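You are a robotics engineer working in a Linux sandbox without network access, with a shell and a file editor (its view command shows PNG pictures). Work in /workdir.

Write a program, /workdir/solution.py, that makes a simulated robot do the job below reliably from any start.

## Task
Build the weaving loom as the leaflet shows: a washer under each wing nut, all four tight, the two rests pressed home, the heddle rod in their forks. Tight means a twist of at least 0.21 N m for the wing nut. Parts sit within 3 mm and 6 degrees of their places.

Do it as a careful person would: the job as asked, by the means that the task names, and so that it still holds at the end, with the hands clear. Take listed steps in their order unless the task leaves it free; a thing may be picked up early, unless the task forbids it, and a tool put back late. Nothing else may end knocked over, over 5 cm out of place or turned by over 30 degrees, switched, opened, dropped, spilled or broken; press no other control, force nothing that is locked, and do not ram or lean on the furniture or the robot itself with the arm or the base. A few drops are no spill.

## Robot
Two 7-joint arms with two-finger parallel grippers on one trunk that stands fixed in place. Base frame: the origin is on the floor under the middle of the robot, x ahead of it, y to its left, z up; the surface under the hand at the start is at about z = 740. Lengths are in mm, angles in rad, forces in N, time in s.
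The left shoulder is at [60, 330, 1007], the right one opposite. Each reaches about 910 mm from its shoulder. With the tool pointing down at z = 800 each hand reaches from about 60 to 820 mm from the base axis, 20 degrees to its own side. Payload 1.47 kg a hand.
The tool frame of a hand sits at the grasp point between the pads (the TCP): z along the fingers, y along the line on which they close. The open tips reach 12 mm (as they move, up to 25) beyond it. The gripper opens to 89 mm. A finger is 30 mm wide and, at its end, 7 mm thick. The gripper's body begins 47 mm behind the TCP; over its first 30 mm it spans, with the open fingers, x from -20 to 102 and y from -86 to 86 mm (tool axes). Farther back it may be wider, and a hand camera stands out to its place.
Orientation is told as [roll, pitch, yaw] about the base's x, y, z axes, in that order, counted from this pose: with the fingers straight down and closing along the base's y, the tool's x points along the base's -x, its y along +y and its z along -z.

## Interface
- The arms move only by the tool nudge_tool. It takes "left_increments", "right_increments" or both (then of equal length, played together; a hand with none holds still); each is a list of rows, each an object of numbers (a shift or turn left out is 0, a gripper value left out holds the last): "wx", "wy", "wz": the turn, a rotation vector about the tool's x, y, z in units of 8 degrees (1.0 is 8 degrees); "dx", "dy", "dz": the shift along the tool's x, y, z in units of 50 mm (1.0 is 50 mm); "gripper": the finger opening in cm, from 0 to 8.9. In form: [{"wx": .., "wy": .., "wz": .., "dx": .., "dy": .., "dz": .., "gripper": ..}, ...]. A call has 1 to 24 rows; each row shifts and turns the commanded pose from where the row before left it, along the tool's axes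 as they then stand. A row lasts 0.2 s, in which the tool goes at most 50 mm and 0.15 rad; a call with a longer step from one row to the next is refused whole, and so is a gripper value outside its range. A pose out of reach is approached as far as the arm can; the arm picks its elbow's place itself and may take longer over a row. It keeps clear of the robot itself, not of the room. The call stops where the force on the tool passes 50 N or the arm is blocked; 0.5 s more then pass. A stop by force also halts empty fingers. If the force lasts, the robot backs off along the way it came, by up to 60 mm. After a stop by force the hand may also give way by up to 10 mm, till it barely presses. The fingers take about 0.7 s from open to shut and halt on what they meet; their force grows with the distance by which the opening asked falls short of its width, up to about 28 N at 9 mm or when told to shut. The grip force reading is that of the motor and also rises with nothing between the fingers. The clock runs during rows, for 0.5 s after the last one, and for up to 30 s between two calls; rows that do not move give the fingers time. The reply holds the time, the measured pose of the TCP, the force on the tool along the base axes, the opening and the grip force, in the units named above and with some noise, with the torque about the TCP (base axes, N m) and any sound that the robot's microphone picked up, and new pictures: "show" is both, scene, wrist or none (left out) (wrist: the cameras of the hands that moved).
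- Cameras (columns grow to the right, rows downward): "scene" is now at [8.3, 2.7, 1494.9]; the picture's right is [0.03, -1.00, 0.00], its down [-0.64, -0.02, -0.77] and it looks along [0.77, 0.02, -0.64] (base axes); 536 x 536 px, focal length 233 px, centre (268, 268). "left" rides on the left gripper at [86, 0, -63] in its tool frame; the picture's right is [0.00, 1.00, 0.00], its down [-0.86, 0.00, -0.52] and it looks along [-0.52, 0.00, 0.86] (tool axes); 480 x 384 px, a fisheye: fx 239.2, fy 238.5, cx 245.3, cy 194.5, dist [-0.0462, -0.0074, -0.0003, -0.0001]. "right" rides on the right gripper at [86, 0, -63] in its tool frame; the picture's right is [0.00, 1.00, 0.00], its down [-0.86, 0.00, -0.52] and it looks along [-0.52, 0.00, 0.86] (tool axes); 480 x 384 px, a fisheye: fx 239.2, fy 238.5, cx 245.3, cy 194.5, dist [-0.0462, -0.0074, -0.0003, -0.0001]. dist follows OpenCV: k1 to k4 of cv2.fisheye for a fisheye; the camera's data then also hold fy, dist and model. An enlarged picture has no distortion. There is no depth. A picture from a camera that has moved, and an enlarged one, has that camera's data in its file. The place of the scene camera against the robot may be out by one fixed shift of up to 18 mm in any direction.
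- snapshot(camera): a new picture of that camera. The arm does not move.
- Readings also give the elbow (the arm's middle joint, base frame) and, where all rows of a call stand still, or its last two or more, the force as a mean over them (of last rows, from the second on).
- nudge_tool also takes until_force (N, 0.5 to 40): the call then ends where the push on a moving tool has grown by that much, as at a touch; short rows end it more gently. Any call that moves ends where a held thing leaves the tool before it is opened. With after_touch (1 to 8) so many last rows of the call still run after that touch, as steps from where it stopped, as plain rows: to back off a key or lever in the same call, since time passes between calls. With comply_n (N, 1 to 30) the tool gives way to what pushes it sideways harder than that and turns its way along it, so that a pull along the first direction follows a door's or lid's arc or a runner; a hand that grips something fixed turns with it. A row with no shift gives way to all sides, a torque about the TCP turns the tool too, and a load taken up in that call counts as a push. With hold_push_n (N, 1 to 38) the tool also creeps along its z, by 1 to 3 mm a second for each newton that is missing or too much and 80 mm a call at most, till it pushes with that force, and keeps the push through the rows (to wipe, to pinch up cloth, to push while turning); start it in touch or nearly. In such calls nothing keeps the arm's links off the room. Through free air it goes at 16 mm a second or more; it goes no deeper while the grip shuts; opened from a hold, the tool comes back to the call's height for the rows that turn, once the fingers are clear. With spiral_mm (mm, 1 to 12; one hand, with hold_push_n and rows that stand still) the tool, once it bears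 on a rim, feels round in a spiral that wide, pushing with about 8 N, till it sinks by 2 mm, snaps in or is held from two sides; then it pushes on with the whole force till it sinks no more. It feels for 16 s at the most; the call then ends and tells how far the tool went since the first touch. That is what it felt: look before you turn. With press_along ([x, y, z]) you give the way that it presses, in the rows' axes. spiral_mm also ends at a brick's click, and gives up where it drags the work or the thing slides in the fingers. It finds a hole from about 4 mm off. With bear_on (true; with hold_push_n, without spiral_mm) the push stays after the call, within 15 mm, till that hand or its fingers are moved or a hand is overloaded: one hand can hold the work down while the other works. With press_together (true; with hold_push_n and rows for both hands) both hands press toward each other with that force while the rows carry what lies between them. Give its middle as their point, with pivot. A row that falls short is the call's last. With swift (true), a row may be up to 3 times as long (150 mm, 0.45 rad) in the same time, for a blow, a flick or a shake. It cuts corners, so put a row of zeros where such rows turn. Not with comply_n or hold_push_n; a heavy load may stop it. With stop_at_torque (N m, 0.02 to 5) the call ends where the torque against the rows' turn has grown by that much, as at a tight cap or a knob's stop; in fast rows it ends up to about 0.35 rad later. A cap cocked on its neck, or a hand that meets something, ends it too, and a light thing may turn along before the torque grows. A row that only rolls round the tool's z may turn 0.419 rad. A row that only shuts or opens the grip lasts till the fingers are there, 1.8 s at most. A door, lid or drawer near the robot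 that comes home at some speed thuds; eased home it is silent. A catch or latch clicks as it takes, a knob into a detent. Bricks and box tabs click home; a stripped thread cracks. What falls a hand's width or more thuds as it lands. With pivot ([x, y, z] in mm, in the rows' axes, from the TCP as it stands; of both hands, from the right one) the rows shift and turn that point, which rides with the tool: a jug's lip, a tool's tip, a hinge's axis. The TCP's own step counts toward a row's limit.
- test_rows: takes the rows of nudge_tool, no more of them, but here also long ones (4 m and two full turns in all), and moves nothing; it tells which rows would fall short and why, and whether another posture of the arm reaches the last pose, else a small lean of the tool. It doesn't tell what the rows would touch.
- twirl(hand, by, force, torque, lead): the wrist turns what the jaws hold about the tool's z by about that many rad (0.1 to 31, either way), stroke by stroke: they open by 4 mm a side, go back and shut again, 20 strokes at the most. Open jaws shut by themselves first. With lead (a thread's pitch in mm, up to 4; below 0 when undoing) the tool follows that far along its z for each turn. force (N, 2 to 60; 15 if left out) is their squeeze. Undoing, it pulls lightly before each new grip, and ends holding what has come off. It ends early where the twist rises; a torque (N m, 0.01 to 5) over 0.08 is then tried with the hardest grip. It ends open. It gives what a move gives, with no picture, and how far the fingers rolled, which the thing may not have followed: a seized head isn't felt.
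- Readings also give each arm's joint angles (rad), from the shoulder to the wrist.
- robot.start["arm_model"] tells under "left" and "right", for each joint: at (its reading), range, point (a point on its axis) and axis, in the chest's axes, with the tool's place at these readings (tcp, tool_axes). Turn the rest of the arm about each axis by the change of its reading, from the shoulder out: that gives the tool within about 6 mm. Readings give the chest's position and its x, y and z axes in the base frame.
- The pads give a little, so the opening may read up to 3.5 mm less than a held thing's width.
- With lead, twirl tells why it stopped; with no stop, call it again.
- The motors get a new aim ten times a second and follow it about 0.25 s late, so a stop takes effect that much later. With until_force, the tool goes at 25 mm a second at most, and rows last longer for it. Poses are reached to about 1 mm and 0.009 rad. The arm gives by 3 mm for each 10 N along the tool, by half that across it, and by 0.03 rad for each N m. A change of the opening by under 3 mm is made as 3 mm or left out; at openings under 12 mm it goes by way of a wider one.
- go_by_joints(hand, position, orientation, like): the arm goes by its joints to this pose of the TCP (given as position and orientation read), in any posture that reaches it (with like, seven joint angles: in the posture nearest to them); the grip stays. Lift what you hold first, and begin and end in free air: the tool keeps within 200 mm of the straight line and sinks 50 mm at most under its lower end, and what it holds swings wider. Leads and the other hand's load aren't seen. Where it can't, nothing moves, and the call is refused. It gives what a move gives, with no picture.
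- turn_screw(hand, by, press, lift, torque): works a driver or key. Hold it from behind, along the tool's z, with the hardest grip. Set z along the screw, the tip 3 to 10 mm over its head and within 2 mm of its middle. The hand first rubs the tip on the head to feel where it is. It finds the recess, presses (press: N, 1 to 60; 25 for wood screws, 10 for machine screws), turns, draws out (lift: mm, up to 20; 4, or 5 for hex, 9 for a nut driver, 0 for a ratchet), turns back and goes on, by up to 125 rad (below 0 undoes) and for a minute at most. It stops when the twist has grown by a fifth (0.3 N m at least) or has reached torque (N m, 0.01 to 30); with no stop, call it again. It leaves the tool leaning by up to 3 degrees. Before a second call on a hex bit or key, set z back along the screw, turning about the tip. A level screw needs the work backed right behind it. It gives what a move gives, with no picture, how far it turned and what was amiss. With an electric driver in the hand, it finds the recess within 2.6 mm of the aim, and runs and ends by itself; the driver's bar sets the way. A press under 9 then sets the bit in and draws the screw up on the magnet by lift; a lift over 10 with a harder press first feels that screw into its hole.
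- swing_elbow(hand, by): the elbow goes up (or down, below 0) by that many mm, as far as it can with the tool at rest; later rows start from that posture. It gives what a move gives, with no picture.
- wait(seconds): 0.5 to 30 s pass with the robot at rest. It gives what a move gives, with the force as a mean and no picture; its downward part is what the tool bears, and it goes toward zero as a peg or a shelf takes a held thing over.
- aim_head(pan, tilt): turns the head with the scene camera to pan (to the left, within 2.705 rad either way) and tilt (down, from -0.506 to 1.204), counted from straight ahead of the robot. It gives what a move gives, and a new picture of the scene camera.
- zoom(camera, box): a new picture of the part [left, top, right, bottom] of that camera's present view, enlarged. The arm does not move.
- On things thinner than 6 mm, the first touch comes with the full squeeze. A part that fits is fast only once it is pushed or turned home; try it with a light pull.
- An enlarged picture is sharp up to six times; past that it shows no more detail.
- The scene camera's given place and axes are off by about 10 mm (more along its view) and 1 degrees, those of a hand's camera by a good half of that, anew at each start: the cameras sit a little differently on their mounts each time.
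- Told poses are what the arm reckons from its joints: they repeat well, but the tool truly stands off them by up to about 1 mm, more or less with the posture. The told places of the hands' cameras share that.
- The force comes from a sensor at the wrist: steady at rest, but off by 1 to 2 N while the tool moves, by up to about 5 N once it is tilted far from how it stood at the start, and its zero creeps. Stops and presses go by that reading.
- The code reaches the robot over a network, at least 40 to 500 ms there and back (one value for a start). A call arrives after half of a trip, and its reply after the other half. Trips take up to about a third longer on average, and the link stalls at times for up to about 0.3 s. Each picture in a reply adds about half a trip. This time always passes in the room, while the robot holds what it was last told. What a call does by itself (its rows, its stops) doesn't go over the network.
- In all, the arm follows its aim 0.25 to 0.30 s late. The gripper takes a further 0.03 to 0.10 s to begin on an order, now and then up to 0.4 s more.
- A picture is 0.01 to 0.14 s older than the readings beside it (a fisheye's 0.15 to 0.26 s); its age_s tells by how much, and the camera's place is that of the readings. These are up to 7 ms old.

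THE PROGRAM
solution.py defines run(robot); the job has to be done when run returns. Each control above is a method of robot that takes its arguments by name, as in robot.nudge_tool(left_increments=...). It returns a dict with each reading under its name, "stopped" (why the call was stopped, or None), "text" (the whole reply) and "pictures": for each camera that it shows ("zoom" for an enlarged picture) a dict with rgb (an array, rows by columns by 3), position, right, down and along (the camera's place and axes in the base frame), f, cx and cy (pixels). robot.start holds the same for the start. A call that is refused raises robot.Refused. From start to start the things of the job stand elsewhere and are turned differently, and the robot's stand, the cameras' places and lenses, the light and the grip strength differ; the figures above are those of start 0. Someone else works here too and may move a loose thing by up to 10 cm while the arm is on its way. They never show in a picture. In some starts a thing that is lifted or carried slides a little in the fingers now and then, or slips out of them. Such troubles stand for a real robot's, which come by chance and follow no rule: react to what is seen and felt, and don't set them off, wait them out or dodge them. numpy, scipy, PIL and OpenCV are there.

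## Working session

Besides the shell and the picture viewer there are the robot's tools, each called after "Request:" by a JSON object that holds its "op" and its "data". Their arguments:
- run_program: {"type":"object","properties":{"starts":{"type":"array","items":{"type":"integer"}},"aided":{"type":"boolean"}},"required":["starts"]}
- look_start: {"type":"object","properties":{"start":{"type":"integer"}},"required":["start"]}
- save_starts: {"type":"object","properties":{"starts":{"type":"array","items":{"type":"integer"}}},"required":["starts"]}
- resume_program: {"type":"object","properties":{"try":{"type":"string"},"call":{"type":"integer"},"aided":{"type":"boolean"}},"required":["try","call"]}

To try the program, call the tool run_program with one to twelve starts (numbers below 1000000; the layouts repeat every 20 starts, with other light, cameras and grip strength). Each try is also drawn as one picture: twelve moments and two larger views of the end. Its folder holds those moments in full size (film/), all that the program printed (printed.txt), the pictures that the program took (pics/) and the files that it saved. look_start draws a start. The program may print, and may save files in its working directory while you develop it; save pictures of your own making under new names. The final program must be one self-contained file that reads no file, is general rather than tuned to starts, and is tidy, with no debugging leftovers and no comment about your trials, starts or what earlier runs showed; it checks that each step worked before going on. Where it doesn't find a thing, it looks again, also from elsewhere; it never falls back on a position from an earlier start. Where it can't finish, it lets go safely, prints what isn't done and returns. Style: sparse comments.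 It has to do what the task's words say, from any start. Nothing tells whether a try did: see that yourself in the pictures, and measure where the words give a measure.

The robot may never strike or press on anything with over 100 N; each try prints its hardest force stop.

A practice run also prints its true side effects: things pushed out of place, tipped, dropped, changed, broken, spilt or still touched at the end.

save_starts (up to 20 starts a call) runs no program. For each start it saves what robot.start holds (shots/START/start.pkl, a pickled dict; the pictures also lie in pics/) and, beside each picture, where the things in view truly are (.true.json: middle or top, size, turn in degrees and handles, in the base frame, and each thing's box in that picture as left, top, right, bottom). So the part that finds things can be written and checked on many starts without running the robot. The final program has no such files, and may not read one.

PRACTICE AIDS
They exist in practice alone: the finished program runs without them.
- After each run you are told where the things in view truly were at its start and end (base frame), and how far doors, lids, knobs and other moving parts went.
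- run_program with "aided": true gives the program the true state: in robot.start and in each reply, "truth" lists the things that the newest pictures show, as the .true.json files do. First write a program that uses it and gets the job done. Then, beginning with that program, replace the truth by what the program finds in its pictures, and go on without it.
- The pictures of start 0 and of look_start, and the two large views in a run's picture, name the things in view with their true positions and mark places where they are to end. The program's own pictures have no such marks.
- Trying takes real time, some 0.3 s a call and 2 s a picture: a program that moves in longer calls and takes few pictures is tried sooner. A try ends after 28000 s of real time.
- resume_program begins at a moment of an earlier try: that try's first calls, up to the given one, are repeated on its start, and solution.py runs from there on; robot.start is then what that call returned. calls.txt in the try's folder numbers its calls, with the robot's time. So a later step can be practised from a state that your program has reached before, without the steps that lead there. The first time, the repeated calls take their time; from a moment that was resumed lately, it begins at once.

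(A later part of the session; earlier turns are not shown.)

```bash
cd /workdir; cat prog.py; cat dry.py; cat mk.sh build.sh
```

```text
def on_strip(j, t): return abs(t.T[2, 3] - BOARD_Z - 8) < 3 and abs(apply(inv(j.bench.board), t.middle)[1] - STRIP_Y) < 8
def flats(j): return [t for t in j.bench.all(washer, built=False) if not on_strip(j, t) and t.middle[2] < 900]

def drop(j, p):
    carry = j.fetch(washer, any_way(p + 8 * UP), suits=lambda t: on_strip(j, t)); hand, thing = carry.hand, carry.thing
    tool = carry.goal @ inv(hand.grasp)
    j.go(hand, hand.above(tool, 35)); j.lower(hand, tool, 3.0); j.let_go(hand, 26, 42)
    thing.T, thing.studied = frame(p=p), False; say('FLAT', p.round())
    return thing

def recover(j, step):
    for _ in range(4):
        try: return step() or 'ok'
        except Trouble as e: print(e); j.free_hands(); j.survey()
    return 'failed'

ROLLED = Grip(X, 18.06, [(0, 0, 0.8)], [2.25], rolls=(0.25, -0.25), floor=-0.7, slack=6, cost=-2, aside=(0.0,))
def rolled_out(j, t):
    global INSIDE_EDGE
    INSIDE_EDGE = 3.5
    carry = j.planner.cheapest([t], j.planner.resting_goals, [ROLLED])
    if not carry: return j.drag(t, j.planner.drags_to_edge(t))
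    carry = j.approach(carry)
    if not carry: return
    hand = carry.hand; j.line_up(hand, carry.tool, 35, openings={0: carry.opening}); j.lower(hand, carry.tool, 3.0, 2.5); hand.grip(9)
    say('ROLLED', hand.opening)
    if hand.opening > 14:
        j.carry = carry; hand.load, hand.grasp = t, inv(hand.pose) @ t.T; j.rise(hand, 45); j.regard(hand); j.put(carry)
    else:
        hand.grip(40); j.rise(hand, 45); t.studied = False

def to_strip(j, rolled=False):
    for _ in range(12):
        if not flats(j): return
        t = flats(j)[0]
        if not t.studied: j.find_flat(j.stand_over(t.middle, 140), t)
        if rolled: rolled_out(j, t); continue
        carry = j.planner.cheapest([t], j.planner.resting_goals, GRIPS[washer])
        j.lay_over(carry) if carry else j.edge_out(t)
    return 'ran out'

def spot(j, where, rng):
    b = j.bench
    if where == 'rail': return min((apply(t.T, [s * 60, 0, RAIL_H]) for t in b.all(rail) for s in (1, -1)), key=lambda p: p[0])
    if where == 'beam': return apply(j.mounted(beam, 1).T, [72 * np.sign(-j.mounted(beam, 1).T[0, 0]), 0, BEAM_H])
    if where == 'inside': return apply(j.site, [rng.uniform(-55, 55), rng.uniform(-70, 70), 0])
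    xs, ys, z = dict(edge=((-160,), range(-200, 301, 50), 0), board=((-120, -60, 0, 60), range(-140, 301, 40), 0), corner=((-150, -130), (400, 380, 350), 0),
                     right=((-100, -60, 0, 60), (-140, -290, -320), 0), table=((-230, -270), (420, 480, 520), -9))[where]
    spots = [p for x in xs for y in ys for p in [apply(b.board, [x, y, z])] if min(t.gap(p)[0] for t in b.things) > 26]
    return spots[rng.integers(len(spots))]

def build_until(j, n):
    def step():
        while j.site is None or len(j.built()) < n or next(j.undone())[0] in ('check the frame', 'square the frame'):
            words, f, *a = next(j.undone()); f(*a)
    recover(j, step)

def to_stud(j):
    def step():
        build_until(j, 4)
        fetch = j.fetch
        j.fetch = lambda kind, goals, **k: fetch(kind, goals, suits=lambda t: not flats(j) or t in flats(j))
        try: j.put_washer(next(c for c in range(4) if not j.mounted(washer, c)))
        finally: del j.fetch
    return recover(j, step)

PLANS = [['board', 'corner', 'corner'], ['right', 'corner', 'corner'], ['corner', 'board', 'corner'], ['right', 'board'], ['rail', 'table', 'rail'], ['table', 'rail', 'rail'],
         ['R', 'R', 'R', 'R'], ['R', 'R', 'R', 'R'], ['frame', 'inside'], ['frame', 'beam', 'inside'], ['frame', 'shear', 'inside'], ['way', 'corner']]

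def main(robot):
    if not (START >= 940 or START == 266 or os.environ.get('W')):
        _run0(robot); return sys.stdout.write('left: ' + ', '.join(w for w, *_ in D.job.undone())[:200])
    k = 11 if START == 266 else (START - 950) % 12 if START > 0 else int(os.environ['W'])
    D.limit = 640 if START > 0 else 2000; real = 'Fake' not in str(getattr(robot, 'robot', robot))
    j = Loom(robot); j.begin(); rng = np.random.default_rng(max(START, 0) + getattr(D, 'n', 0))
    for where in PLANS[k]:
        if real and now() > 430: break
        if where == 'frame': build_until(j, 4); out = 'ok'
        elif where == 'way':
            place = j.site @ frame(p=[HOLE_X, 0, RAIL_H + 3]) @ QUARTER
            carry = j.fetch(rest, either_way(place)); hand = carry.hand; tool = nearer_way(place, carry.goal) @ inv(hand.grasp)
            j.go(hand, hand.above(tool, 55)); say('THERE', hand.joints.round(2)); j.put_back(hand); out = 'ok'
        elif where == 'shear':
            near = j.mounted(rail, 1); T = near.T
            j.slide(near, frame(p=T[:3, 3] + [-38, 2, 0]) @ frame(rz(-0.33)) @ frame(p=-T[:3, 3]))
            if real: near.T = T; j.survey()
            else: j.lay_out(*(j.layout()[:2] - [19, 0]), -0.33, -62)
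            build_until(j, 4); out = str((j.layout() * [1, 1, 57.3, 1]).round(1))
        else:
            recover(j, lambda: drop(j, spot(j, 'edge' if where == 'R' else where, rng)))
            if where in ('inside', 'beam', 'rail') and real: j.survey()
            out = to_stud(j) if j.built() else recover(j, lambda: to_strip(j, where == 'R'))
        say('RESULT', where, out); sys.stdout.write(f'{where} {out} at {now():.0f}; ')

_call1 = Hand.call
def _call(h, control, **k):
    try: return _call1(h, control, **k)
    except Refusal as e: say('REFUSAL', control, str(e)[:200], h.joints.round(2), np.round(k.get('like', 0), 2)); raise
Hand.call = _call
import os,sys,pickle,json,time
os.makedirs('tmp/dry',exist_ok=True); src=open('solution.py').read(); root=os.getcwd(); os.chdir('tmp/dry'); exec(compile(src,root+'/solution.py','exec')); os.chdir(root)
def truths(n):
    out=[]
    for m in [n%20]+[k for k in (20,21,40,1007) if k%20==n%20]:
      for cam in ('scene','right','left'):
        for a in json.load(open(f'shots/{m}/pics/000_{cam}.true.json'))['things']:
            if not any(b['name']==a['name'] and np.linalg.norm(np.subtract(a['centre'],b['centre']))<6 for b in out): out.append(a)
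    return out
def true_world(n):
    tr=truths(n); r=[a for a in tr if a['name']=='heddle rod'][0]
    b=Bench.__new__(Bench); b.brink=599.; b.holders=Thing(holders,frame(p=[r['centre'][0]+10,r['centre'][1]+187,749.]),True); b.things=[b.holders]
    for a in tr:
        k={'loom rail':rail,'warp beam':beam,'heddle rod':rod,'wing nut':nut,'heddle rest':rest}.get(a['name'])
        if k:
            R=rz(np.radians(a['yaw']+180))@turn([-np.radians(a['tilt']),0,0]); R=np.eye(3) if k is rod else R; t=Thing(k,frame(R,a['centre']-R@k.middle))
            h=b.height_over_support(t,())
            if abs(h)<1.5: t.T=lifted(t.T,-h)
            b.things.append(t)
    b.things+=[Thing(washer,b.board@frame(p=[x,STRIP_Y,8])) for x in (-120,-60,0,60)]
    if n<10 and os.path.exists(f'runs/016_start12{n}/state_studied.pkl'):
        b.things=[t for t in b.things if t.kind is not nut]+[Thing(nut,T) for k,T,*_ in pickle.load(open(f'runs/016_start12{n}/state_studied.pkl','rb'))['things'] if k=='wing nut']
    for x in (-150,105,50):
        if len(b.all(nut))<4: b.things.append(Thing(nut,Planner(b,[]).laid(nut,LYING[nut],apply(b.board,[x,-300,0]))))
    return b
class Fake:
    class Refused(Exception): pass
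    def __init__(s,n):
        s.start=pickle.load(open(f'shots/{n}/start.pkl','rb')); s.st=dict(s.start); s.t=0; s.strokes=0; s.twist=0; s.worst=99
        s.arm={h:Arm(s.start['arm_model'][h],s.start['chest position']) for h in ('left','right')}
        s.q={h:np.array(s.st[h+'_joint angles']) for h in s.arm}; s.aim={h:s.arm[h].forward(s.q[h])[0] for h in s.arm}
        for h in s.arm: s.tell(h)
        s.start=dict(s.st)
    def tell(s,h,stopped=None,text=''):
        T=s.arm[h].forward(s.q[h])[0]
        s.st.update({h+'_position':T[:3,3],h+'_orientation':Rot.from_matrix(T[:3,:3]@DOWN).as_euler('xyz'),h+'_joint angles':s.q[h],h+'_ft_torque':[0,0,s.twist],'time_s':s.t,'stopped':stopped,'text':text})
        return dict(s.st)
    def check(s,h):
        if D.job and D.job.bench:
            c,r=s.arm[h].balls(s.q[h]); low=c[:,2]-r<SWING_Z
            if low.any():
                g=min([(t.gap(c[low])-r[low]).min() for t in D.job.bench.things if t is not D.job.hands[h=='right'].load]+[(c[:,2]-r-D.job.bench.ground(c)).min()])
                if g<3: say('ARM NEAR',round(g))
    def nudge_tool(s,**k):
        h='left' if 'left_increments' in k else 'right'; rows=k[h+'_increments']; text=''; stopped=None; s.t+=0.8
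        assert 1<=len(rows)<=24
        for r in rows:
            d=np.array([r.get(a,0) for a in ('dx','dy','dz')])*50; w=np.array([r.get(a,0) for a in ('wx','wy','wz')])*np.radians(8); s.t+=0.2
            if np.linalg.norm(d)>50 or np.linalg.norm(w)>(0.419 if not d.any() and not w[:2].any() else 0.15): raise s.Refused(f'long row {r}')
            s.aim[h]=s.aim[h]@frame(turn(w),d); q=s.arm[h].solve(s.aim[h],s.q[h])
            if q is None: text='out of reach '+str(s.q[h].round(1)); s.aim[h]=s.arm[h].forward(s.q[h])[0]; break
            s.q[h]=q
            if getattr(D,'bearing',0): s.twist+=0.5*w[2]
            if 'gripper' in r:
                o=r['gripper']*10; s.twist=0; s.t+=0.6
                if getattr(D,'width',0) and o<D.width: o=D.width
                s.st[h+'_gripper_width']=o
        s.check(h)
        if k.get('hold_push_n')==20: text='heard: snap'
        if 'stop_at_torque' in k and abs(w[2])<0.15: stopped='torque'
        return s.tell(h,stopped,text)
    def go_by_joints(s,hand,position,orientation,like):
        a,b=s.q[hand],np.array(like); p=np.array([s.arm[hand].forward(q)[0][:3,3] for q in np.linspace(a,b,30)])
        t=np.clip((p-p[0])@(p[-1]-p[0])/max((p[-1]-p[0])@(p[-1]-p[0]),1e-6),0,1); dev=np.linalg.norm(p-p[0]-t[:,None]*(p[-1]-p[0]),axis=1).max()
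        if dev>190 or min(p[0,2],p[-1,2])-p[:,2].min()>45: say('REFUSED',dev); raise s.Refused('far')
        for q in np.linspace(a,b,8): s.q[hand]=q; s.check(hand)
        s.aim[hand]=s.arm[hand].forward(b)[0]; s.t+=1.5+np.abs(a-b).max()*1.2; D.jumps=getattr(D,'jumps',0)+1; return s.tell(hand)
def blank(h,*a):
    v=copy(h.lens); v.tool=h.pose; v.T=h.pose@h.mount; return v
Hand.zoom=blank
Bench.fit=lambda s,views,thing,*a,**k:(thing.T,1.0)
def bp(s,views,kind,middle,skip=(),guesses=(),held=False,**k):
    guess=guesses[0]
    t=Thing(kind,guess)
    if kind is nut and not held and guess[2,2]>0.68: t.T=D.job.planner.laid(nut,rz(yaw_of(guess)),t.middle)
    return t,1.0
Bench.best_pose=bp
Bench.search=lambda s,views,kind,n,*a:(s.things.extend(D.group),D.group)[1]
_st=Loom.study
def study(s,thing):
    D.group=[t for t in s.bench.all(thing.kind,built=False) if not t.studied and np.linalg.norm(t.middle-thing.middle)<2*thing.kind.radius]; _st(s,thing)
Loom.study=study
def fit(place,spread,*a,**k): place(np.zeros(len(spread))); return np.zeros(len(spread))+1e-9,1.0
def agreement(*a): return 1.0
Bench.held_pose=lambda s,views,thing,p:(thing.T,1.0)
def gauge(s,views,kind,slot):
    t=s.mounted(kind,slot); return t and t.T
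Loom.gauge=gauge
_ga=Loom.grip_anew
def grip_anew(s,*a):
    D.width=2.5
    try: return _ga(s,*a)
    finally: D.width=0
Loom.grip_anew=grip_anew
_be=Hand.wring
def wring(s,*a):
    D.bearing=1; s.in_air[2]=-a[0]
    try: return _be(s,*a)
    finally: D.bearing=0; s.in_air[2]=0
Hand.wring=wring
_cl=Loom.clasp
def clasp(s,c):
    D.width=c.grip.width
    try: return _cl(s,c)
    finally: D.width=0
Loom.clasp=clasp
Loom.survey=lambda s:None
_pf=Loom.push
def push(s,t,*a):
    T=t.T; _pf(s,t,*a); say('pushed',brief(t),(t.T-T)[:2,3].round())
    if t.kind in LYING: t.T=s.planner.laid(t.kind,rz(yaw_of(t.T))@LYING[t.kind],t.middle)
Loom.push=push
Loom.find_flat=lambda s,h,t: (setattr(t,'studied',True), say('flat',t.middle.round(1)))
_sv=save
def save(k):
    os.chdir('tmp/dry'); _sv(0); os.chdir(root)
def refine(v,s,T,*a,**k): return T,1.0
def prepare(s): s.bench=true_world(D.n); s.planner=Planner(s.bench,s.hands); s.busy=list(s.hands); [setattr(h,'aim',h.pose) for h in s.hands]
Loom.prepare=prepare
if __name__=='__main__':
  for n in eval(sys.argv[1]):
    D.n=n; D.jumps=0; _LOG=open(f'tmp/dry/{n}.log','w'); t=time.process_time(); f=Fake(n)
    try: main(f)
    except Exception: sys.stdout.write(traceback.format_exc()[-900:])
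    L=open(f'tmp/dry/{n}.log').read()
    sys.stdout.write(f"\n{n}: t {f.t:.0f} cpu {time.process_time()-t:.0f} jumps {D.jumps} "+' '.join(f'{w}:{L.count(w)}' for w in ('clasp','pushed','put_aside','PRINT','REFUSED','ARM NEAR','out of reach') if L.count(w)))
#!/bin/bash
./build.sh geom.py parts.py see.py bench.py hand.py plan.py work.py job.py dev.py ${1:-prog.py} && python3 -m py_compile solution.py && (python3 -m pyflakes solution.py 2>/dev/null | grep -v 'redefinition\|imported but' | head)
#!/bin/bash
# usage: build.sh files...  -> solution.py
cat "$@" | grep -v '^from \(geom\|work\|bench\|parts\|hand\|see\|job\|plan\) import' > solution.py
```

```bash
cd /workdir; sed -n 1,330p job.py
```

```text
from work import *

BEAM_TOP = RAIL_H + BEAM_H
CORNERS = np.array([(s * HOLE_X, t * STUD_X, STUD_TOP) for s in (1, -1) for t in (1, -1)])
PLACES = [(kind, slot) for kind in (rail, beam, washer, nut, rest, rod) for slot in range(kind.count)]
PINCH_Z = 11 + tip_depth(2.5)
SNUG, TIGHT, TWIST_PER_RAD, HOLD_DOWN = 0.11, 0.35, 0.5, 26
PATIENCE_S = 3300


def any_way(place):
    return [(0.0, frame(rz(a), place)) for a in np.arange(12) * np.pi / 6]


def narrowing(shear):
    """The share of their distance that the rails keep when the frame is sheared by so much."""
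    return np.sqrt(np.maximum(1 - (shear / (2 * HOLE_X)) ** 2, 0.1))


def upright(thing):
    return thing.T[2, 2] > 0.98


class Frame(Worker):
    """Keeps track of what is built. The site has the rails along its y; slots count from far to near and from left to right."""

    site = checked = None

    def mounted(self, kind, slot):
        return next((t for t in self.bench.all(kind, built=True) if t.slot == slot), None)

    def built(self):
        return [t for t in self.bench.things[1:] if t.built]

    def tight_nuts(self):
        return [t for t in self.bench.all(nut) if t.fast]

    @property
    def stage(self):
        return len(self.built()), len(self.tight_nuts())

    def mount(self, thing, slot):
        thing.built, thing.slot = True, slot
        thing.offset = inv(self.place(thing.kind, slot)) @ thing.T

    def stud_tops(self):
        return np.array([top for side in (0, 1) for top in
                         sorted(apply(self.mounted(rail, side).T, [(s * STUD_X, 0, STUD_TOP) for s in (1, -1)]), key=lambda p: -p[1])])

    def place(self, kind, slot):
        """Where a part belongs, as the rails lie now."""
        if kind is rail:
            return self.site @ frame(p=(HOLE_X, -HOLE_X)[slot] * X) @ QUARTER
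        if kind is rest:
            return self.mounted(rail, slot).T @ frame(p=RAIL_H * UP)
        tops = self.stud_tops()
        if kind in (washer, nut):
            return frame(p=tops[slot] + (BEAM_TOP + WASHER_H * (kind is nut) - STUD_TOP) * UP)
        a, b = tops[[slot, slot + 2]] if kind is beam else (tops[:2].mean(0), tops[2:].mean(0))
        return frame(heading(a - b), (a + b) / 2 + (RAIL_H + 28 * (kind is rod) - STUD_TOP) * UP)

    def follow_rails(self, poses):
        """Puts the rails at these poses, and the site and all that is built on them to suit."""
        for side, T in enumerate(poses):
            self.mounted(rail, side).T = T
        tops = self.stud_tops()
        self.site = frame(heading(tops[0] - tops[1]), np.r_[tops[:2, :2].mean(0), BOARD_Z]) @ inv(QUARTER) @ frame(p=-HOLE_X * X)
        for t in self.built():
            t.T = t.T if t.kind is rail else self.place(t.kind, t.slot) @ t.offset

    def framed(self):
        return len(self.bench.all(beam, built=True)) == 2

    def layout(self):
        """The middle and the yaw of the two rails, and how far the near one lies to the left of the far one."""
        far, near = (self.mounted(rail, side).T for side in (0, 1))
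        yaw = np.mean([wrap(yaw_of(T) - np.pi / 2, np.pi) for T in (far, near)])
        return np.r_[(far + near)[:2, 3] / 2, yaw, (near - far)[:3, 3] @ rz(yaw) @ Y]

    def lay_out(self, x, y, yaw, shear):
        poses = [frame(rz(yaw), [x, y, BOARD_Z]) @ frame(p=[s * HOLE_X * narrowing(shear), -s * shear / 2, 0]) @ QUARTER for s in (1, -1)]
        self.follow_rails([nearer_way(T, self.mounted(rail, side).T) for side, T in enumerate(poses)])

    def locate(self, views):
        """Finds the frame by its colours, wherever it was pushed."""
        best, rng, layers = self.layout(), np.random.default_rng(0), []
        corner, across = best[:2] - 320, np.linspace(-1, 1, 4)
        on_rails = [(s * HOLE_X + 15 * u, v) for s in (1, -1) for u in across for v in np.linspace(-95, 95, 11)]
        on_beams = [(u, (STUD_X, -STUD_X)[t.slot] + 14 * v) for t in self.bench.all(beam, built=True)
                    for u in np.linspace(-109, 109, 11) for v in across]
        for kind, points, z in ((rail, on_rails, 0), (rail, on_rails, RAIL_H), (beam, on_beams, RAIL_H), (beam, on_beams, BEAM_TOP)):
            P = grid(*(np.arange(c, c + 640, 2.0) for c in corner), BOARD_Z + z)
            layers.append((top_view(views, P, lambda view, Q: evidence(view, kind, Q, [])), *np.transpose(points)))

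        def scores(trials):
            x, y, yaw, shear = trials.T[..., None]
            found = []
            for level, u, v in layers:
                at = x + 1j * y + np.exp(1j * yaw) * (u * narrowing(shear) + 1j * (v - shear * u / (2 * HOLE_X)))
                found.append(sample(level, (np.stack([at.imag, at.real], -1) - corner[::-1]) / 2))
            return np.hstack(found).mean(1)

        for width in (60, 60, 60, 25, 25, 10, 10, 4, 4, 1.5):
            trials = np.vstack([best, best + rng.normal(size=(1500, 4)) * [width, width, width / 250, min(width, 5)]])
            best = trials[scores(trials).argmax()]
        if scores(best[None])[0] < 0.25:
            raise Lost('the frame is not in sight')
        self.lay_out(*best)

    def refit(self, views, point, reach=4.0, around=45):
        """Moves the rails to suit these views of what lies around the point, the last view most closely."""
        if self.framed():
            self.lay_out(*self.layout())
        rails = [self.mounted(rail, side).T for side in (0, 1)]
        rails = [frame(rz(yaw_of(T)), np.r_[T[:2, 3], BOARD_Z]) for T in rails]
        centre, axes = frame(p=point), self.site[:3, :3]
        shares = [(T[:3, 3] - point) @ axes[:, 0] / (2 * HOLE_X) for T in rails]
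        near = self.bench.near(point, around + 45)
        parts = [t for t in near if t in self.built() and t.kind is not nut and t.gap(point)[0] < around]
        sights = [[v.behind([t for t in near if t is not own]) for v in views] for own in parts]
        askew = [(v.tool - views[-1].tool)[:3, 1] for v in views]

        def move(x):
            whole = nudged(centre, np.r_[x[:3], 0, 0, x[3]]) @ inv(centre)
            self.follow_rails([whole @ nudged(T, share * np.r_[axes[:, :2] @ x[4:6], 0, 0, x[6]]) for T, share in zip(rails, shares)])

        def place(x):
            move(x)
            play = {beam: np.r_[x[8:10], 0], washer: np.r_[x[10:12], 0]}
            return [(v, t.kind.shape, shifted(t.T, play.get(t.kind, 0) + x[7] * by))
                    for t, sight in zip(parts, sights) for v, by in zip(sight, askew)]

        loose = 0.4 if self.framed() else reach
        best, most = np.zeros(12), 0.35 * self.strictness
        for wide, tinted in ((reach, 0.6), (reach, 0), (3 * reach, 0.6)):
            x, met = fit(place, [wide, wide, 1.2, 0.4 * wide, loose, wide, loose, 0.7, 0.6, 0.6, 0.3, 0.3], wide, rounds=8, tinted=tinted)
            best, most = (x, met) if met > most + 0.05 else (best, most)
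            if most > 0.7:
                break
        move(best)
        if not best.any():
            raise Lost('the frame is not where it was')

    def gauge(self, views, kind, slot):
        """The pose of a part at that place in these views, or None if they show none."""
        known, home = self.mounted(kind, slot), self.place(kind, slot)
        if kind is nut:
            starts, spread, reach = [lifted(home, h) @ frame(rz(k * np.pi / 6)) for h in (1.5, 6) for k in range(6)], [0.3, 0.3, 3, 0, 0, 20], 3
        elif kind is rest:
            starts, spread, reach = [lifted(home, h) for h in (0, 4, 8)], [0.5, 0.5, 3, 1, 1, 1], 2
        else:
            starts, spread, reach = [known.T if kind is rail else home], [0.7, 0.7, 0.5, 0, 0, 0.3], 1.5
        T, met = max((self.bench.fit(views, Thing(kind, T), spread, reach, [known], rounds=8, tinted=0) for T in starts), key=lambda f: f[1])
        if kind is nut:
            met = 1.3 * np.sqrt(met * max(agreement(view, Thing(nut, T), []) for view in views))
        return T if met > 0.35 else None

    def covered(self, thing):
        under_nut = thing.kind is washer and self.mounted(nut, thing.slot)
        return under_nut or any(t.middle[2] > thing.middle[2] + 1 and t.gap(thing.points).min() < 2 for t in self.built())

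    def audit(self):
        """Looks straight down on the rails: measures them and sees what is on them; gives the parts that are gone."""
        tops = self.stud_tops()
        spots = [tops[0], tops[:2].mean(0), tops[1], tops[3], tops[2:].mean(0), tops[2]]
        spots = spots if len(self.built()) >= PLACES.index((rest, 0)) else [spots[k] for k in (0, 2, 3, 5)]
        stands = {hand: [hand.eye_pose(spot, (0, 0.5, -0.5)[self.surveys % 3], 135) for spot in spots] for hand in self.hands}
        hand = max(self.hands, key=lambda h: min(h.arm.slack(T) for T in stands[h]))
        self.go(hand, hand.above(stands[hand][0], 0), opening=89)
        views = []
        for spot, stand in zip(spots, stands[hand]):
            hand.insist(hand.move(hand.above(stand, 0), pause=2))
            views.append(hand.look(spot - 20 * UP, 42))
        self.refit(views, self.site[:3, 3], 4, 200)
        gone = [t for t in self.built() if not t.fast and not self.covered(t) and self.gauge(views, t.kind, t.slot) is None]
        self.bench.things = [t for t in self.bench.things if t not in gone]
        for kind, slot in PLACES[2:]:
            if not self.mounted(kind, slot) and all(self.mounted(*place) for place in PLACES[:PLACES.index((kind, 0))]):
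                T = self.gauge(views, kind, slot)
                if T is not None:
                    self.bench.things.append(Thing(kind, T))
                    self.mount(self.bench.things[-1], slot)
        self.checked = self.stage
        return gone

    def check(self):
        for thing in self.audit():
            raise Lost(f'a {thing.kind.name} is not in its place')

    def take_stock(self, views):
        self.checked = None
        self.bench.things = [t for t in self.bench.things if t.built]
        if self.bench.all(beam):
            self.locate(views)
            self.refit(views, self.site[:3, 3], 4, 200)
        else:
            for thing in self.built():
                thing.T, met = self.bench.fit(views, thing, [4, 4, 0.3, 0.1, 0.1, 2], 4)
                thing.built = met > 0.5
        if len(self.bench.all(rail, built=True)) == 2:
            self.audit()
        super().take_stock(views)


class Loom(Frame):
    """The steps of the job."""

    def begin(self):
        def cost(site):
            x, y = (site[:3, 3] - self.bench.board[:3, 3])[:2]
            blocking = sum(self.in_the_way(t, site) for t in self.bench.things[1:])
            return 0.4 * max(20 - self.slack_at(apply(site, CORNERS)), 0) + blocking + abs(x + 55) / 50 + abs(y - 30) / 200

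        self.prepare()
        sites = (self.bench.board @ frame(p=[x, y, 0]) for x in (-68, -62, -55) for y in range(-20, 150, 10))
        self.site = self.first_site = min(sites, key=cost)
        self.slides = Counter()

    def slack_at(self, tops):
        tools = frames(pointing(0), tops + 35 * UP)
        return np.max([hand.arm.slack(tools) for hand in self.hands], 0).min()

    def in_the_way(self, thing, site):
        return (not thing.built and thing.kind is not rail
                and (np.abs(apply(inv(site), thing.points)[:, :2]) < [HOLE_X + 24, 146]).all(1).any())

    def lay_rail(self):
        """Lays a rail, or first clears one thing out of its way."""
        for kind in {t.kind for t in self.bench.things if self.in_the_way(t, self.site)}:
            self.loose(kind)
        blocking = [t for t in self.bench.things if self.in_the_way(t, self.site)]
        slots = [side for side in (0, 1) if not self.mounted(rail, side)]
        if blocking:
            return self.put_aside(blocking[0])
        if len(self.loose(rail)) < len(slots):
            raise Lost('a rail is missing')
        options = []
        for thing, side in product(self.loose(rail), slots):
            place = Thing(rail, self.place(rail, side))
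            if all(place.gap(t.points).min() > 5 for t in self.bench.all(rail) if t is not thing):
                carry = self.planner.carries(thing, thing.T, either_way(place.T), GRIPS[rail])
                options.append((carry.cost if carry else 99, thing, side))
        if not options:
            return self.put_aside(min(self.loose(rail), key=lambda t: t.middle[0]))
        _, thing, side = min(options, key=lambda o: o[0])
        self.put(self.fetch(rail, either_way(self.place(rail, side)), suits=lambda t: t is thing), 0.35)
        self.mount(thing, side)
        self.site = nearer_way(thing.T, self.place(rail, side)) @ inv(self.place(rail, side)) @ self.site
        self.checked = None

    def askew(self):
        """Whether the near rail lies off its place beside the far one."""
        count, tight = self.stage
        if self.framed():
            share = abs(self.shear()) / (3.5 if count < 9 else {0: 1.6, 1: 2.4}.get(tight, 2.8))
        else:
            share = max(abs(self.shear()) / 3.5, np.abs((apply(inv(self.site), self.stud_tops()) - CORNERS)[2:, 0]).max() / 1.5)
        return share > 1 + self.slides[count] / 8

    def astray(self):
        """Whether the frame has been turned, or pushed out of reach."""
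        count, tight = self.stage
        turned = abs(yaw_of(inv(self.first_site) @ self.site)) > 0.2 + self.slides[count] / 30
        return self.framed() and tight < 4 and (turned or self.slack_at(self.stud_tops()) < 3 - self.slides[count])

    def shear(self):
        """How far the near rail has to move along its length."""
        return (self.place(rail, 1) - self.mounted(rail, 1).T)[:3, 3] @ self.site[:3, 1]

    def square(self):
        if self.tight_nuts() and not self.astray():
            self.loosen_nuts()
            self.check()
        self.slide_rail()

    def slide(self, thing, change):
        """Grips a part of the frame and moves it so over the board; gives its pose before that, or None if the grip failed."""
        self.checked = None
        carry = self.planner.carries(thing, thing.T, [(0, thing.T)], GRIPS[thing.kind])
        carry = carry and self.approach(carry)
        if not (carry and self.clasp(carry)):
            return None
        hand, start = carry.hand, thing.T
        self.regard(hand)
        tool = change @ carry.tool @ carry.grasp @ inv(hand.grasp)
        tool = frame(rz(yaw_of(tool @ inv(hand.pose))) @ hand.pose[:3, :3], np.r_[tool[:2, 3], hand.pose[2, 3]])
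        hand.insist(hand.move(tool, step=1 + np.linalg.norm(tool - hand.pose) / 20, pause=1))
        hand.settle(tool, 0.3, STUD_X)
        self.let_go(hand, carry.release)
        return start

    def slide_rail(self):
        """Slides the near rail until the frame is square, or with the whole frame back to where that was begun."""
        far, thing = (self.mounted(rail, side) for side in (0, 1))
        change = nearer_way(self.place(rail, 1), thing.T) @ inv(thing.T)
        if self.astray():
            change = self.first_site @ inv(self.site) @ (np.eye(4) if self.tight_nuts() else change)
        elif self.framed():
            play = 1.5 * np.sign(self.shear()) * bool(self.bench.all(nut, built=True))
            change = frame(p=(self.place(rail, 1) - thing.T)[:3, 3] + play * self.site[:3, 1])
        self.slides[self.stage[0]] += 1
        start = self.slide(thing, change)
        if start is not None and self.framed():
            drawn = thing.T @ inv(start) @ far.T
            if not self.tight_nuts():
                drawn[:3, 3] = thing.T[:3, 3] + 2 * HOLE_X * unit((far.T - thing.T)[:3, 3])
            self.follow_rails([drawn, thing.T])

    def edge_out(self, thing):
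        """Where the frame hems the washer in, draws that up to a beam and slides the frame over it."""
        u, v, z = apply(inv(self.site), thing.middle)
        if not self.framed() or z > 8 or abs(u) > HOLE_X or abs(v) > STUD_X + 26:
            return super().edge_out(thing)
        along, inner, outer = self.site[:3, 1], STUD_X - 34, STUD_X + 38

        def shift(side):
            return frame(p=-side * (outer - max(side * v, inner)) * along)

        def cost(side):
            site = shift(side) @ self.site
            off_board = not -90 < (site - self.bench.board)[1, 3] < 280
            return 9 * off_board + sum(self.in_the_way(t, site) for t in self.bench.things if t is not thing) - side * v / 60

        side = min((1, -1), key=cost)
        if side * v < inner - 8:
            return self.drag(thing, [(0, side * along, inner - side * v)])
        handle = self.mounted(beam, int(side > 0))
        start = self.slide(handle, shift(side))
        if start is not None:
            self.follow_rails([shifted(self.mounted(rail, k).T, (handle.T - start)[:3, 3] * [1, 1, 0]) for k in (0, 1)])
```

```bash
cd /workdir; sed -n 330,650p job.py
```

```text
            self.follow_rails([shifted(self.mounted(rail, k).T, (handle.T - start)[:3, 3] * [1, 1, 0]) for k in (0, 1)])
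            thing.studied = False
            self.check()

    def sight_stud(self, hand, corner, last):
        """Measures a stud from two sides, turning the wrist in between and at last to that angle, and then the load."""
        top, views = self.stud_tops()[corner], []
        for angle in (last - 1.45 * np.sign(last), last):
            hand.insist(hand.follow(hand.wound(angle), pause=2))
            views.append(hand.look(top - 10 * UP, 24))
        self.refit(views, top)
        self.regard(hand)
        return views

    def set_in(self, thing, slot):
        """Looks whether a part that was let go is in its place, and counts it as built if so."""
        hand, thing.T = self.busy[0], nearer_way(self.place(thing.kind, slot), thing.T)
        self.mount(thing, slot)
        if self.gauge(self.pictures_of(hand, thing), thing.kind, slot) is None:
            thing.built = False
            raise Lost(f'a {thing.kind.name} is not in its place')

    def lay_beam(self, end):
        carry = self.fetch(beam, either_way(self.place(beam, end)))
        hand, entry = carry.hand, STUD_TOP - RAIL_H

        def tool():
            return nearer_way(self.place(beam, end), carry.goal) @ inv(hand.grasp)

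        for _ in range(3):
            self.go(hand, hand.above(shifted(tool(), (-90, 90)[end] * self.site[:3, 1]), entry + 60))
            self.regard(hand)
            tops = self.stud_tops()[[end, end + 2]]
            self.refit([hand.look(top - 10 * UP, 30) for top in tops], tops.mean(0), 3, HOLE_X)
            hand.insist(hand.move(lifted(tool(), entry + 22)))
            self.line_up(hand, tool(), entry + 3, 0.3)
            if self.ease_in(hand, lifted(tool(), entry - 7), 2, 4) and self.lower(hand, tool(), 1.0, force=7) < 6:
                self.let_go(hand, carry.release, 70)
                return self.set_in(carry.thing, end)
            self.rise(hand, entry + 20)
        raise Trouble('a beam does not go onto its studs')

    def put_washer(self, corner):
        carry = self.fetch(washer, any_way(self.stud_tops()[corner] - 6 * UP))
        hand, thing = carry.hand, carry.thing
        for _ in range(3):
            self.go(hand, hand.above(carry.goal @ inv(hand.grasp), 35))
            self.sight_stud(hand, corner, hand.winding)
            tool = frame(rz(yaw_of(thing.T)), self.stud_tops()[corner]) @ inv(hand.grasp)
            depth = min(apply(tool, np.vstack(finger_parts(hand.opening)))[:, 2].min() - BOARD_Z - BEAM_TOP - 1, 7)
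            if depth < 3.3:
                raise Trouble('a washer has slid in the fingers')
            self.line_up(hand, tool, 3, 0.3)
            if self.ease_in(hand, lifted(tool, -depth), max(depth - 4, 1.2), 4.5):
                self.let_go(hand, carry.release, 30)
                return self.set_in(thing, corner)
            self.rise(hand, 25)
        raise Trouble('a washer does not go onto its stud')

    def start_nut(self, corner):
        """Sets a wing nut on the stud and screws it on, or first stands one on its foot."""
        goals = any_way(self.stud_tops()[corner])
        if not self.planner.cheapest(self.loose(nut, upright), lambda thing: goals, [NUT_WINGS]):
            return self.put(self.fetch(nut, self.planner.upright_goals()))
        carry = self.fetch(nut, goals, [NUT_WINGS], upright)
        hand, thing = carry.hand, carry.thing
        for _ in range(3):
            self.go(hand, hand.above(carry.goal @ inv(carry.grasp), 30))
            if self.gauge(self.sight_stud(hand, corner, 1.8)[1:], washer, corner) is None:
                raise Lost('a washer is not in its place')
            if np.linalg.norm(hand.grasp[:2, 3]) > 4.5 or not upright(thing):
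                raise Trouble('a wing nut has slid in the fingers')
            tool = shifted(hand.aim, self.stud_tops()[corner] - apply(hand.aim, hand.grasp[:3, 3]))
            self.line_up(hand, tool, 2.5, 0.3)
            if self.ease_in(hand, lifted(tool, -5), 3, 3) or self.caught(hand):
                hand.load = None
                self.mount(thing, corner)
                return self.screw_on(corner, hand)
            self.rise(hand, 25)
        raise Trouble('a wing nut does not go onto its stud')

    def pinch_nut(self, corner, winding=1.8):
        """Takes a nut on its stud by the wings, with the wrist wound to about that angle."""
        thing = self.mounted(nut, corner)
        tool = frame(pointing(0), self.place(nut, corner)[:3, 3] + PINCH_Z * UP)
        hand = max(self.hands, key=lambda h: min(h.arm.slack(tool), 40) + 20 * (h in self.busy))
        self.go(hand, hand.above(tool, 35), opening=AROUND_NUT)
        views = []
        for angle in (winding - 1.5, winding):
            hand.insist(hand.follow(hand.wound(angle), pause=2))
            views.append(hand.look(thing.middle, 26))
        self.refit(views, thing.middle, 3)
        T = self.gauge(views, nut, corner)
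        if T is None:
            raise Lost('a wing nut is not to be seen on its stud')
        thing.T = frame(rz(yaw_of(T)), np.r_[self.stud_tops()[corner][:2], T[2, 3]])
        hand.insist(hand.follow(hand.rolled(-wrap(yaw_of(T) - yaw_of(hand.aim) + 0.6, np.pi) + 0.6), pause=1))
        tool = frame(hand.aim[:3, :3], thing.T[:3, 3] + PINCH_Z * UP)
        self.line_up(hand, tool, 20)
        if self.lower(hand, tool) > 2:
            raise Trouble('the hand does not get around a wing nut')
        hand.in_air = hand.felt
        hand.grip(0)
        return hand

    def grip_anew(self, hand, place):
        """Lets go of the wings, goes back by half a turn if the wrist has room for that, and pinches them again.

        Tells how much higher than at that place it had to grip to stay clear of the hub.
        """
        hand.aim = hand.pose
        back = frame(rz(yaw_of(hand.pose)) @ np.diag([1, -1, -1]), place)
        poses = [back @ frame(rz(-np.pi * k / 8)) for k in range(1 + 8 * (hand.winding < -0.3))]
        hand.insist(hand.follow([hand.aim] + poses, pause=2, openings={0: AROUND_NUT}))
        hand.in_air = hand.felt
        for raised in (0, 2, 4):
            hand.follow([shifted(hand.aim, place + raised * UP - hand.pose[:3, 3])], pause=2, openings={2: 0})
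            if 1.5 < hand.opening < 4:
                return raised
            hand.grip(AROUND_NUT)
        raise Lost('the wings of a nut are not between the fingers')

    def screw_on(self, corner, hand=None):
        """Runs a nut down by half turns and tightens it; the first nut is left loose until the frame has been checked."""
        first, hand = hand and not self.tight_nuts(), hand or self.pinch_nut(corner)
        thing, seat = self.mounted(nut, corner), self.place(nut, corner)[:3, 3]
        gap = min(thing.T[2, 3] - seat[2], 5.5)
        for _ in range(26):
            thing.fast = thing.snug and hand.wring(HOLD_DOWN, self.tightening(hand)) >= TIGHT
            if thing.fast:
                break
            start, axis = hand.winding, apply(inv(hand.pose), thing.T[:3, 3]) * [1, 1, 0]
            aside = np.linalg.norm(axis) > 1.8
            stroke = hand.rolled(min(start + 2.8, np.pi), 0.135 if gap < 1.4 or aside else 0.41, axis * aside)
            thing.snug = bool(hand.follow(stroke, hold_push_n=4, stop_at_torque=SNUG))
            gap = max(gap - (start - hand.winding) / 6, 0)
            thing.T = frame(rz(yaw_of(hand.pose)), seat + gap * UP)
            self.mount(thing, corner)
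            if thing.snug and first and gap < 1.4:
                hand.follow(hand.rolled(-0.4, 0.2))
                break
            gap += self.grip_anew(hand, seat + (gap + PINCH_Z) * UP) / 2
        else:
            raise Trouble('a wing nut does not get tight')
        thing.T = frame(rz(yaw_of(hand.pose)), seat)
        self.mount(thing, corner)
        self.let_go(hand, AROUND_NUT, 30)

    def tightening(self, hand):
        """The steps by which the pinched nut is turned on until it is tight, or is found to be loose still."""
        start, twist = hand.winding, 0.0
        while twist < TIGHT and hand.winding > -2.5 and start - hand.winding < (0.9 if twist < 0.1 else 1.8):
            yield np.clip((TIGHT + 0.04 - twist) / TWIST_PER_RAD, 0.1, 0.4) if twist else 0.2
            twist = hand.borne[3]

    def loosen_nuts(self):
        self.checked = None
        for thing in self.tight_nuts():
            hand = self.pinch_nut(thing.slot, 0.3)
            thing.fast, thing.snug = False, True
            hand.wring(HOLD_DOWN, (-0.3, -0.7))
            self.let_go(hand, AROUND_NUT, 30)

    def put_rest(self, side):
        carry = self.fetch(rest, either_way(lifted(self.place(rest, side), 3)))
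        hand, thing, snaps = carry.hand, carry.thing, carry.hand.snaps

        def tool():
            return nearer_way(self.place(rest, side), carry.goal) @ inv(hand.grasp)

        for _ in range(3):
            self.go(hand, hand.above(tool(), 55))
            middle = self.place(rest, side)[:3, 3]
            self.refit([hand.look(middle, 35)], middle, 3)
            self.regard(hand)
            self.line_up(hand, tool(), 14.5)
            if hand.snaps > snaps or self.ease_in(hand, lifted(tool(), 8), 1.5, 6) or hand.snaps > snaps or self.caught(hand):
                if hand.snaps == snaps:
                    self.lower(hand, tool(), force=15)
                thing.T, thing.fast = tool() @ hand.grasp, hand.snaps > snaps
                self.mount(thing, side)
                return self.let_go(hand, carry.release)
            self.rise(hand, 25)
        raise Trouble('a rest does not go into its holes')

    def press_rest(self, side):
        """Presses on the fork, harder and harder, until the rest snaps home."""
        thing = self.mounted(rest, side)

        def tool():
            return frame(pointing(yaw_of(self.site)), self.place(rest, side)[:3, 3] + (REST_H + tip_depth(24)) * UP)

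        hand = max(self.hands, key=lambda h: min(h.arm.slack(tool()), 40) + 20 * (h in self.busy))
        self.go(hand, hand.above(tool(), 45), opening=24)
        self.find_rest(hand, side)
        self.line_up(hand, tool(), 20)
        snaps = hand.snaps
        self.lower(hand, tool(), 2)
        for force in (12, 20, 28, 38):
            if hand.snaps == snaps:
                hand.follow([hand.aim] * 8, hold_push_n=force)
                hand.aim = hand.pose
        if hand.snaps == snaps:
            hand.shift(-16 * UP, step=0.7, until_force=40)
        self.rise(hand, 45)
        if hand.snaps > snaps or self.find_rest(hand, side) < 2:
            thing.T, thing.fast = nearer_way(self.place(rest, side), thing.T), True
            self.mount(thing, side)

    def find_rest(self, hand, side):
        """Measures a rest on its rail; tells how high it stands over its place."""
        middle = self.mounted(rest, side).middle
        views = [hand.look(middle, 40)]
        self.refit(views, middle, 3)
        T = self.gauge(views, rest, side)
        if T is None:
            raise Lost('a rest is not in its place')
        return (T - self.place(rest, side))[2, 3]

    def put_rod(self):
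        carry = self.fetch(rod, either_way(self.place(rod, 0)))
        hand = carry.hand

        def tool():
            return nearer_way(self.place(rod, 0), carry.goal) @ inv(hand.grasp)

        self.go(hand, hand.above(shifted(tool(), -70 * self.site[:3, 1]), 60))
        self.regard(hand)
        middles = np.array([self.mounted(rest, side).middle for side in (0, 1)])
        self.refit([hand.look(middle, 36) for middle in middles], middles.mean(0), 3, HOLE_X)
        hand.insist(hand.move(lifted(tool(), 40)))
        self.line_up(hand, tool(), 18, 0.4)
        if not self.ease_in(hand, tool(), 2.5, 5):
            raise Trouble('the rod does not go into the forks')
        self.let_go(hand, carry.release, 70)
        self.set_in(carry.thing, 0)

    def undone(self):
        """What is still to do, in order: words, step and its arguments."""
        if self.site is None:
            yield 'find the parts', self.begin
            return
        for side in range(2):
            if not self.mounted(rail, side):
                yield f'lay rail {side + 1}', self.lay_rail
        count, tight = self.stage
        if len(self.bench.all(rail, built=True)) == 2:
            if self.checked is None or (self.checked != self.stage and (count in (2, 8, 9, 12, len(PLACES)) and tight in (0, 4) or tight == 1)):
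                yield 'check the frame', self.check
            elif self.checked == self.stage and (self.askew() or self.astray()):
                yield 'square the frame', self.square
        for end in range(2):
            if not self.mounted(beam, end):
                yield f'lay beam {end + 1}', self.lay_beam, end
        for corner in (0, 2, 1, 3):
            if not self.mounted(washer, corner):
                yield f'put on washer {corner + 1}', self.put_washer, corner
        for corner in range(4):
            if not self.mounted(nut, corner):
                yield f'screw on wing nut {corner + 1}', self.start_nut, corner
            elif not self.mounted(nut, corner).fast:
                yield f'tighten wing nut {corner + 1}', self.screw_on, corner
        for side in range(2):
            if not self.mounted(rest, side):
                yield f'set in rest {side + 1}', self.put_rest, side
            elif not self.mounted(rest, side).fast:
                yield f'press home rest {side + 1}', self.press_rest, side
        if not self.mounted(rod, 0):
            yield 'lay the heddle rod in the forks', self.put_rod

    def free_hands(self):
        for hand in self.hands:
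            if hand.load and not hand.load.built:
                self.put_back(hand)
            elif hand.opening < 85:
                hand.load = None
                hand.grip(max(hand.opening + 5, AROUND_NUT * (hand.opening < 12)))
            if hand.pose[2, 3] < SWING_Z:
                self.rise(hand, 50)

    def build(self):
        """Does step after step; after a mishap it puts down what it holds and looks at everything anew."""
        tries, mishaps, upset = Counter(), Counter(), False
        while True:
            words, step, *arguments = next(self.undone(), (None, None))
            count = self.site is not None and len(self.built())
            tries[words, upset, count] += 1
            if step is None or tries[words, upset, count] > 12 or self.state['time_s'] > PATIENCE_S:
                return
            self.strictness = max(1 - 0.1 * mishaps[count], 0.6)
            try:
                if upset:
                    self.free_hands()
                    if self.site is not None:
                        self.survey()
                else:
                    step(*arguments)
                upset = False
            except MISHAPS as trouble:
                print(f'{words}: {trouble}')
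                mishaps[count] += 1
                upset = True

    def withdraw(self):
        for _ in range(3):
            try:
                self.free_hands()
                for hand in self.busy:
                    self.park(hand)
                return
            except MISHAPS as trouble:
                print(trouble)


def run(robot):
    loom = Loom(robot)
    loom.build()
    loom.withdraw()
    left = [words for words, *_ in loom.undone()]
    print('Not done: ' + ', '.join(left) if left else 'The loom is built.')
```

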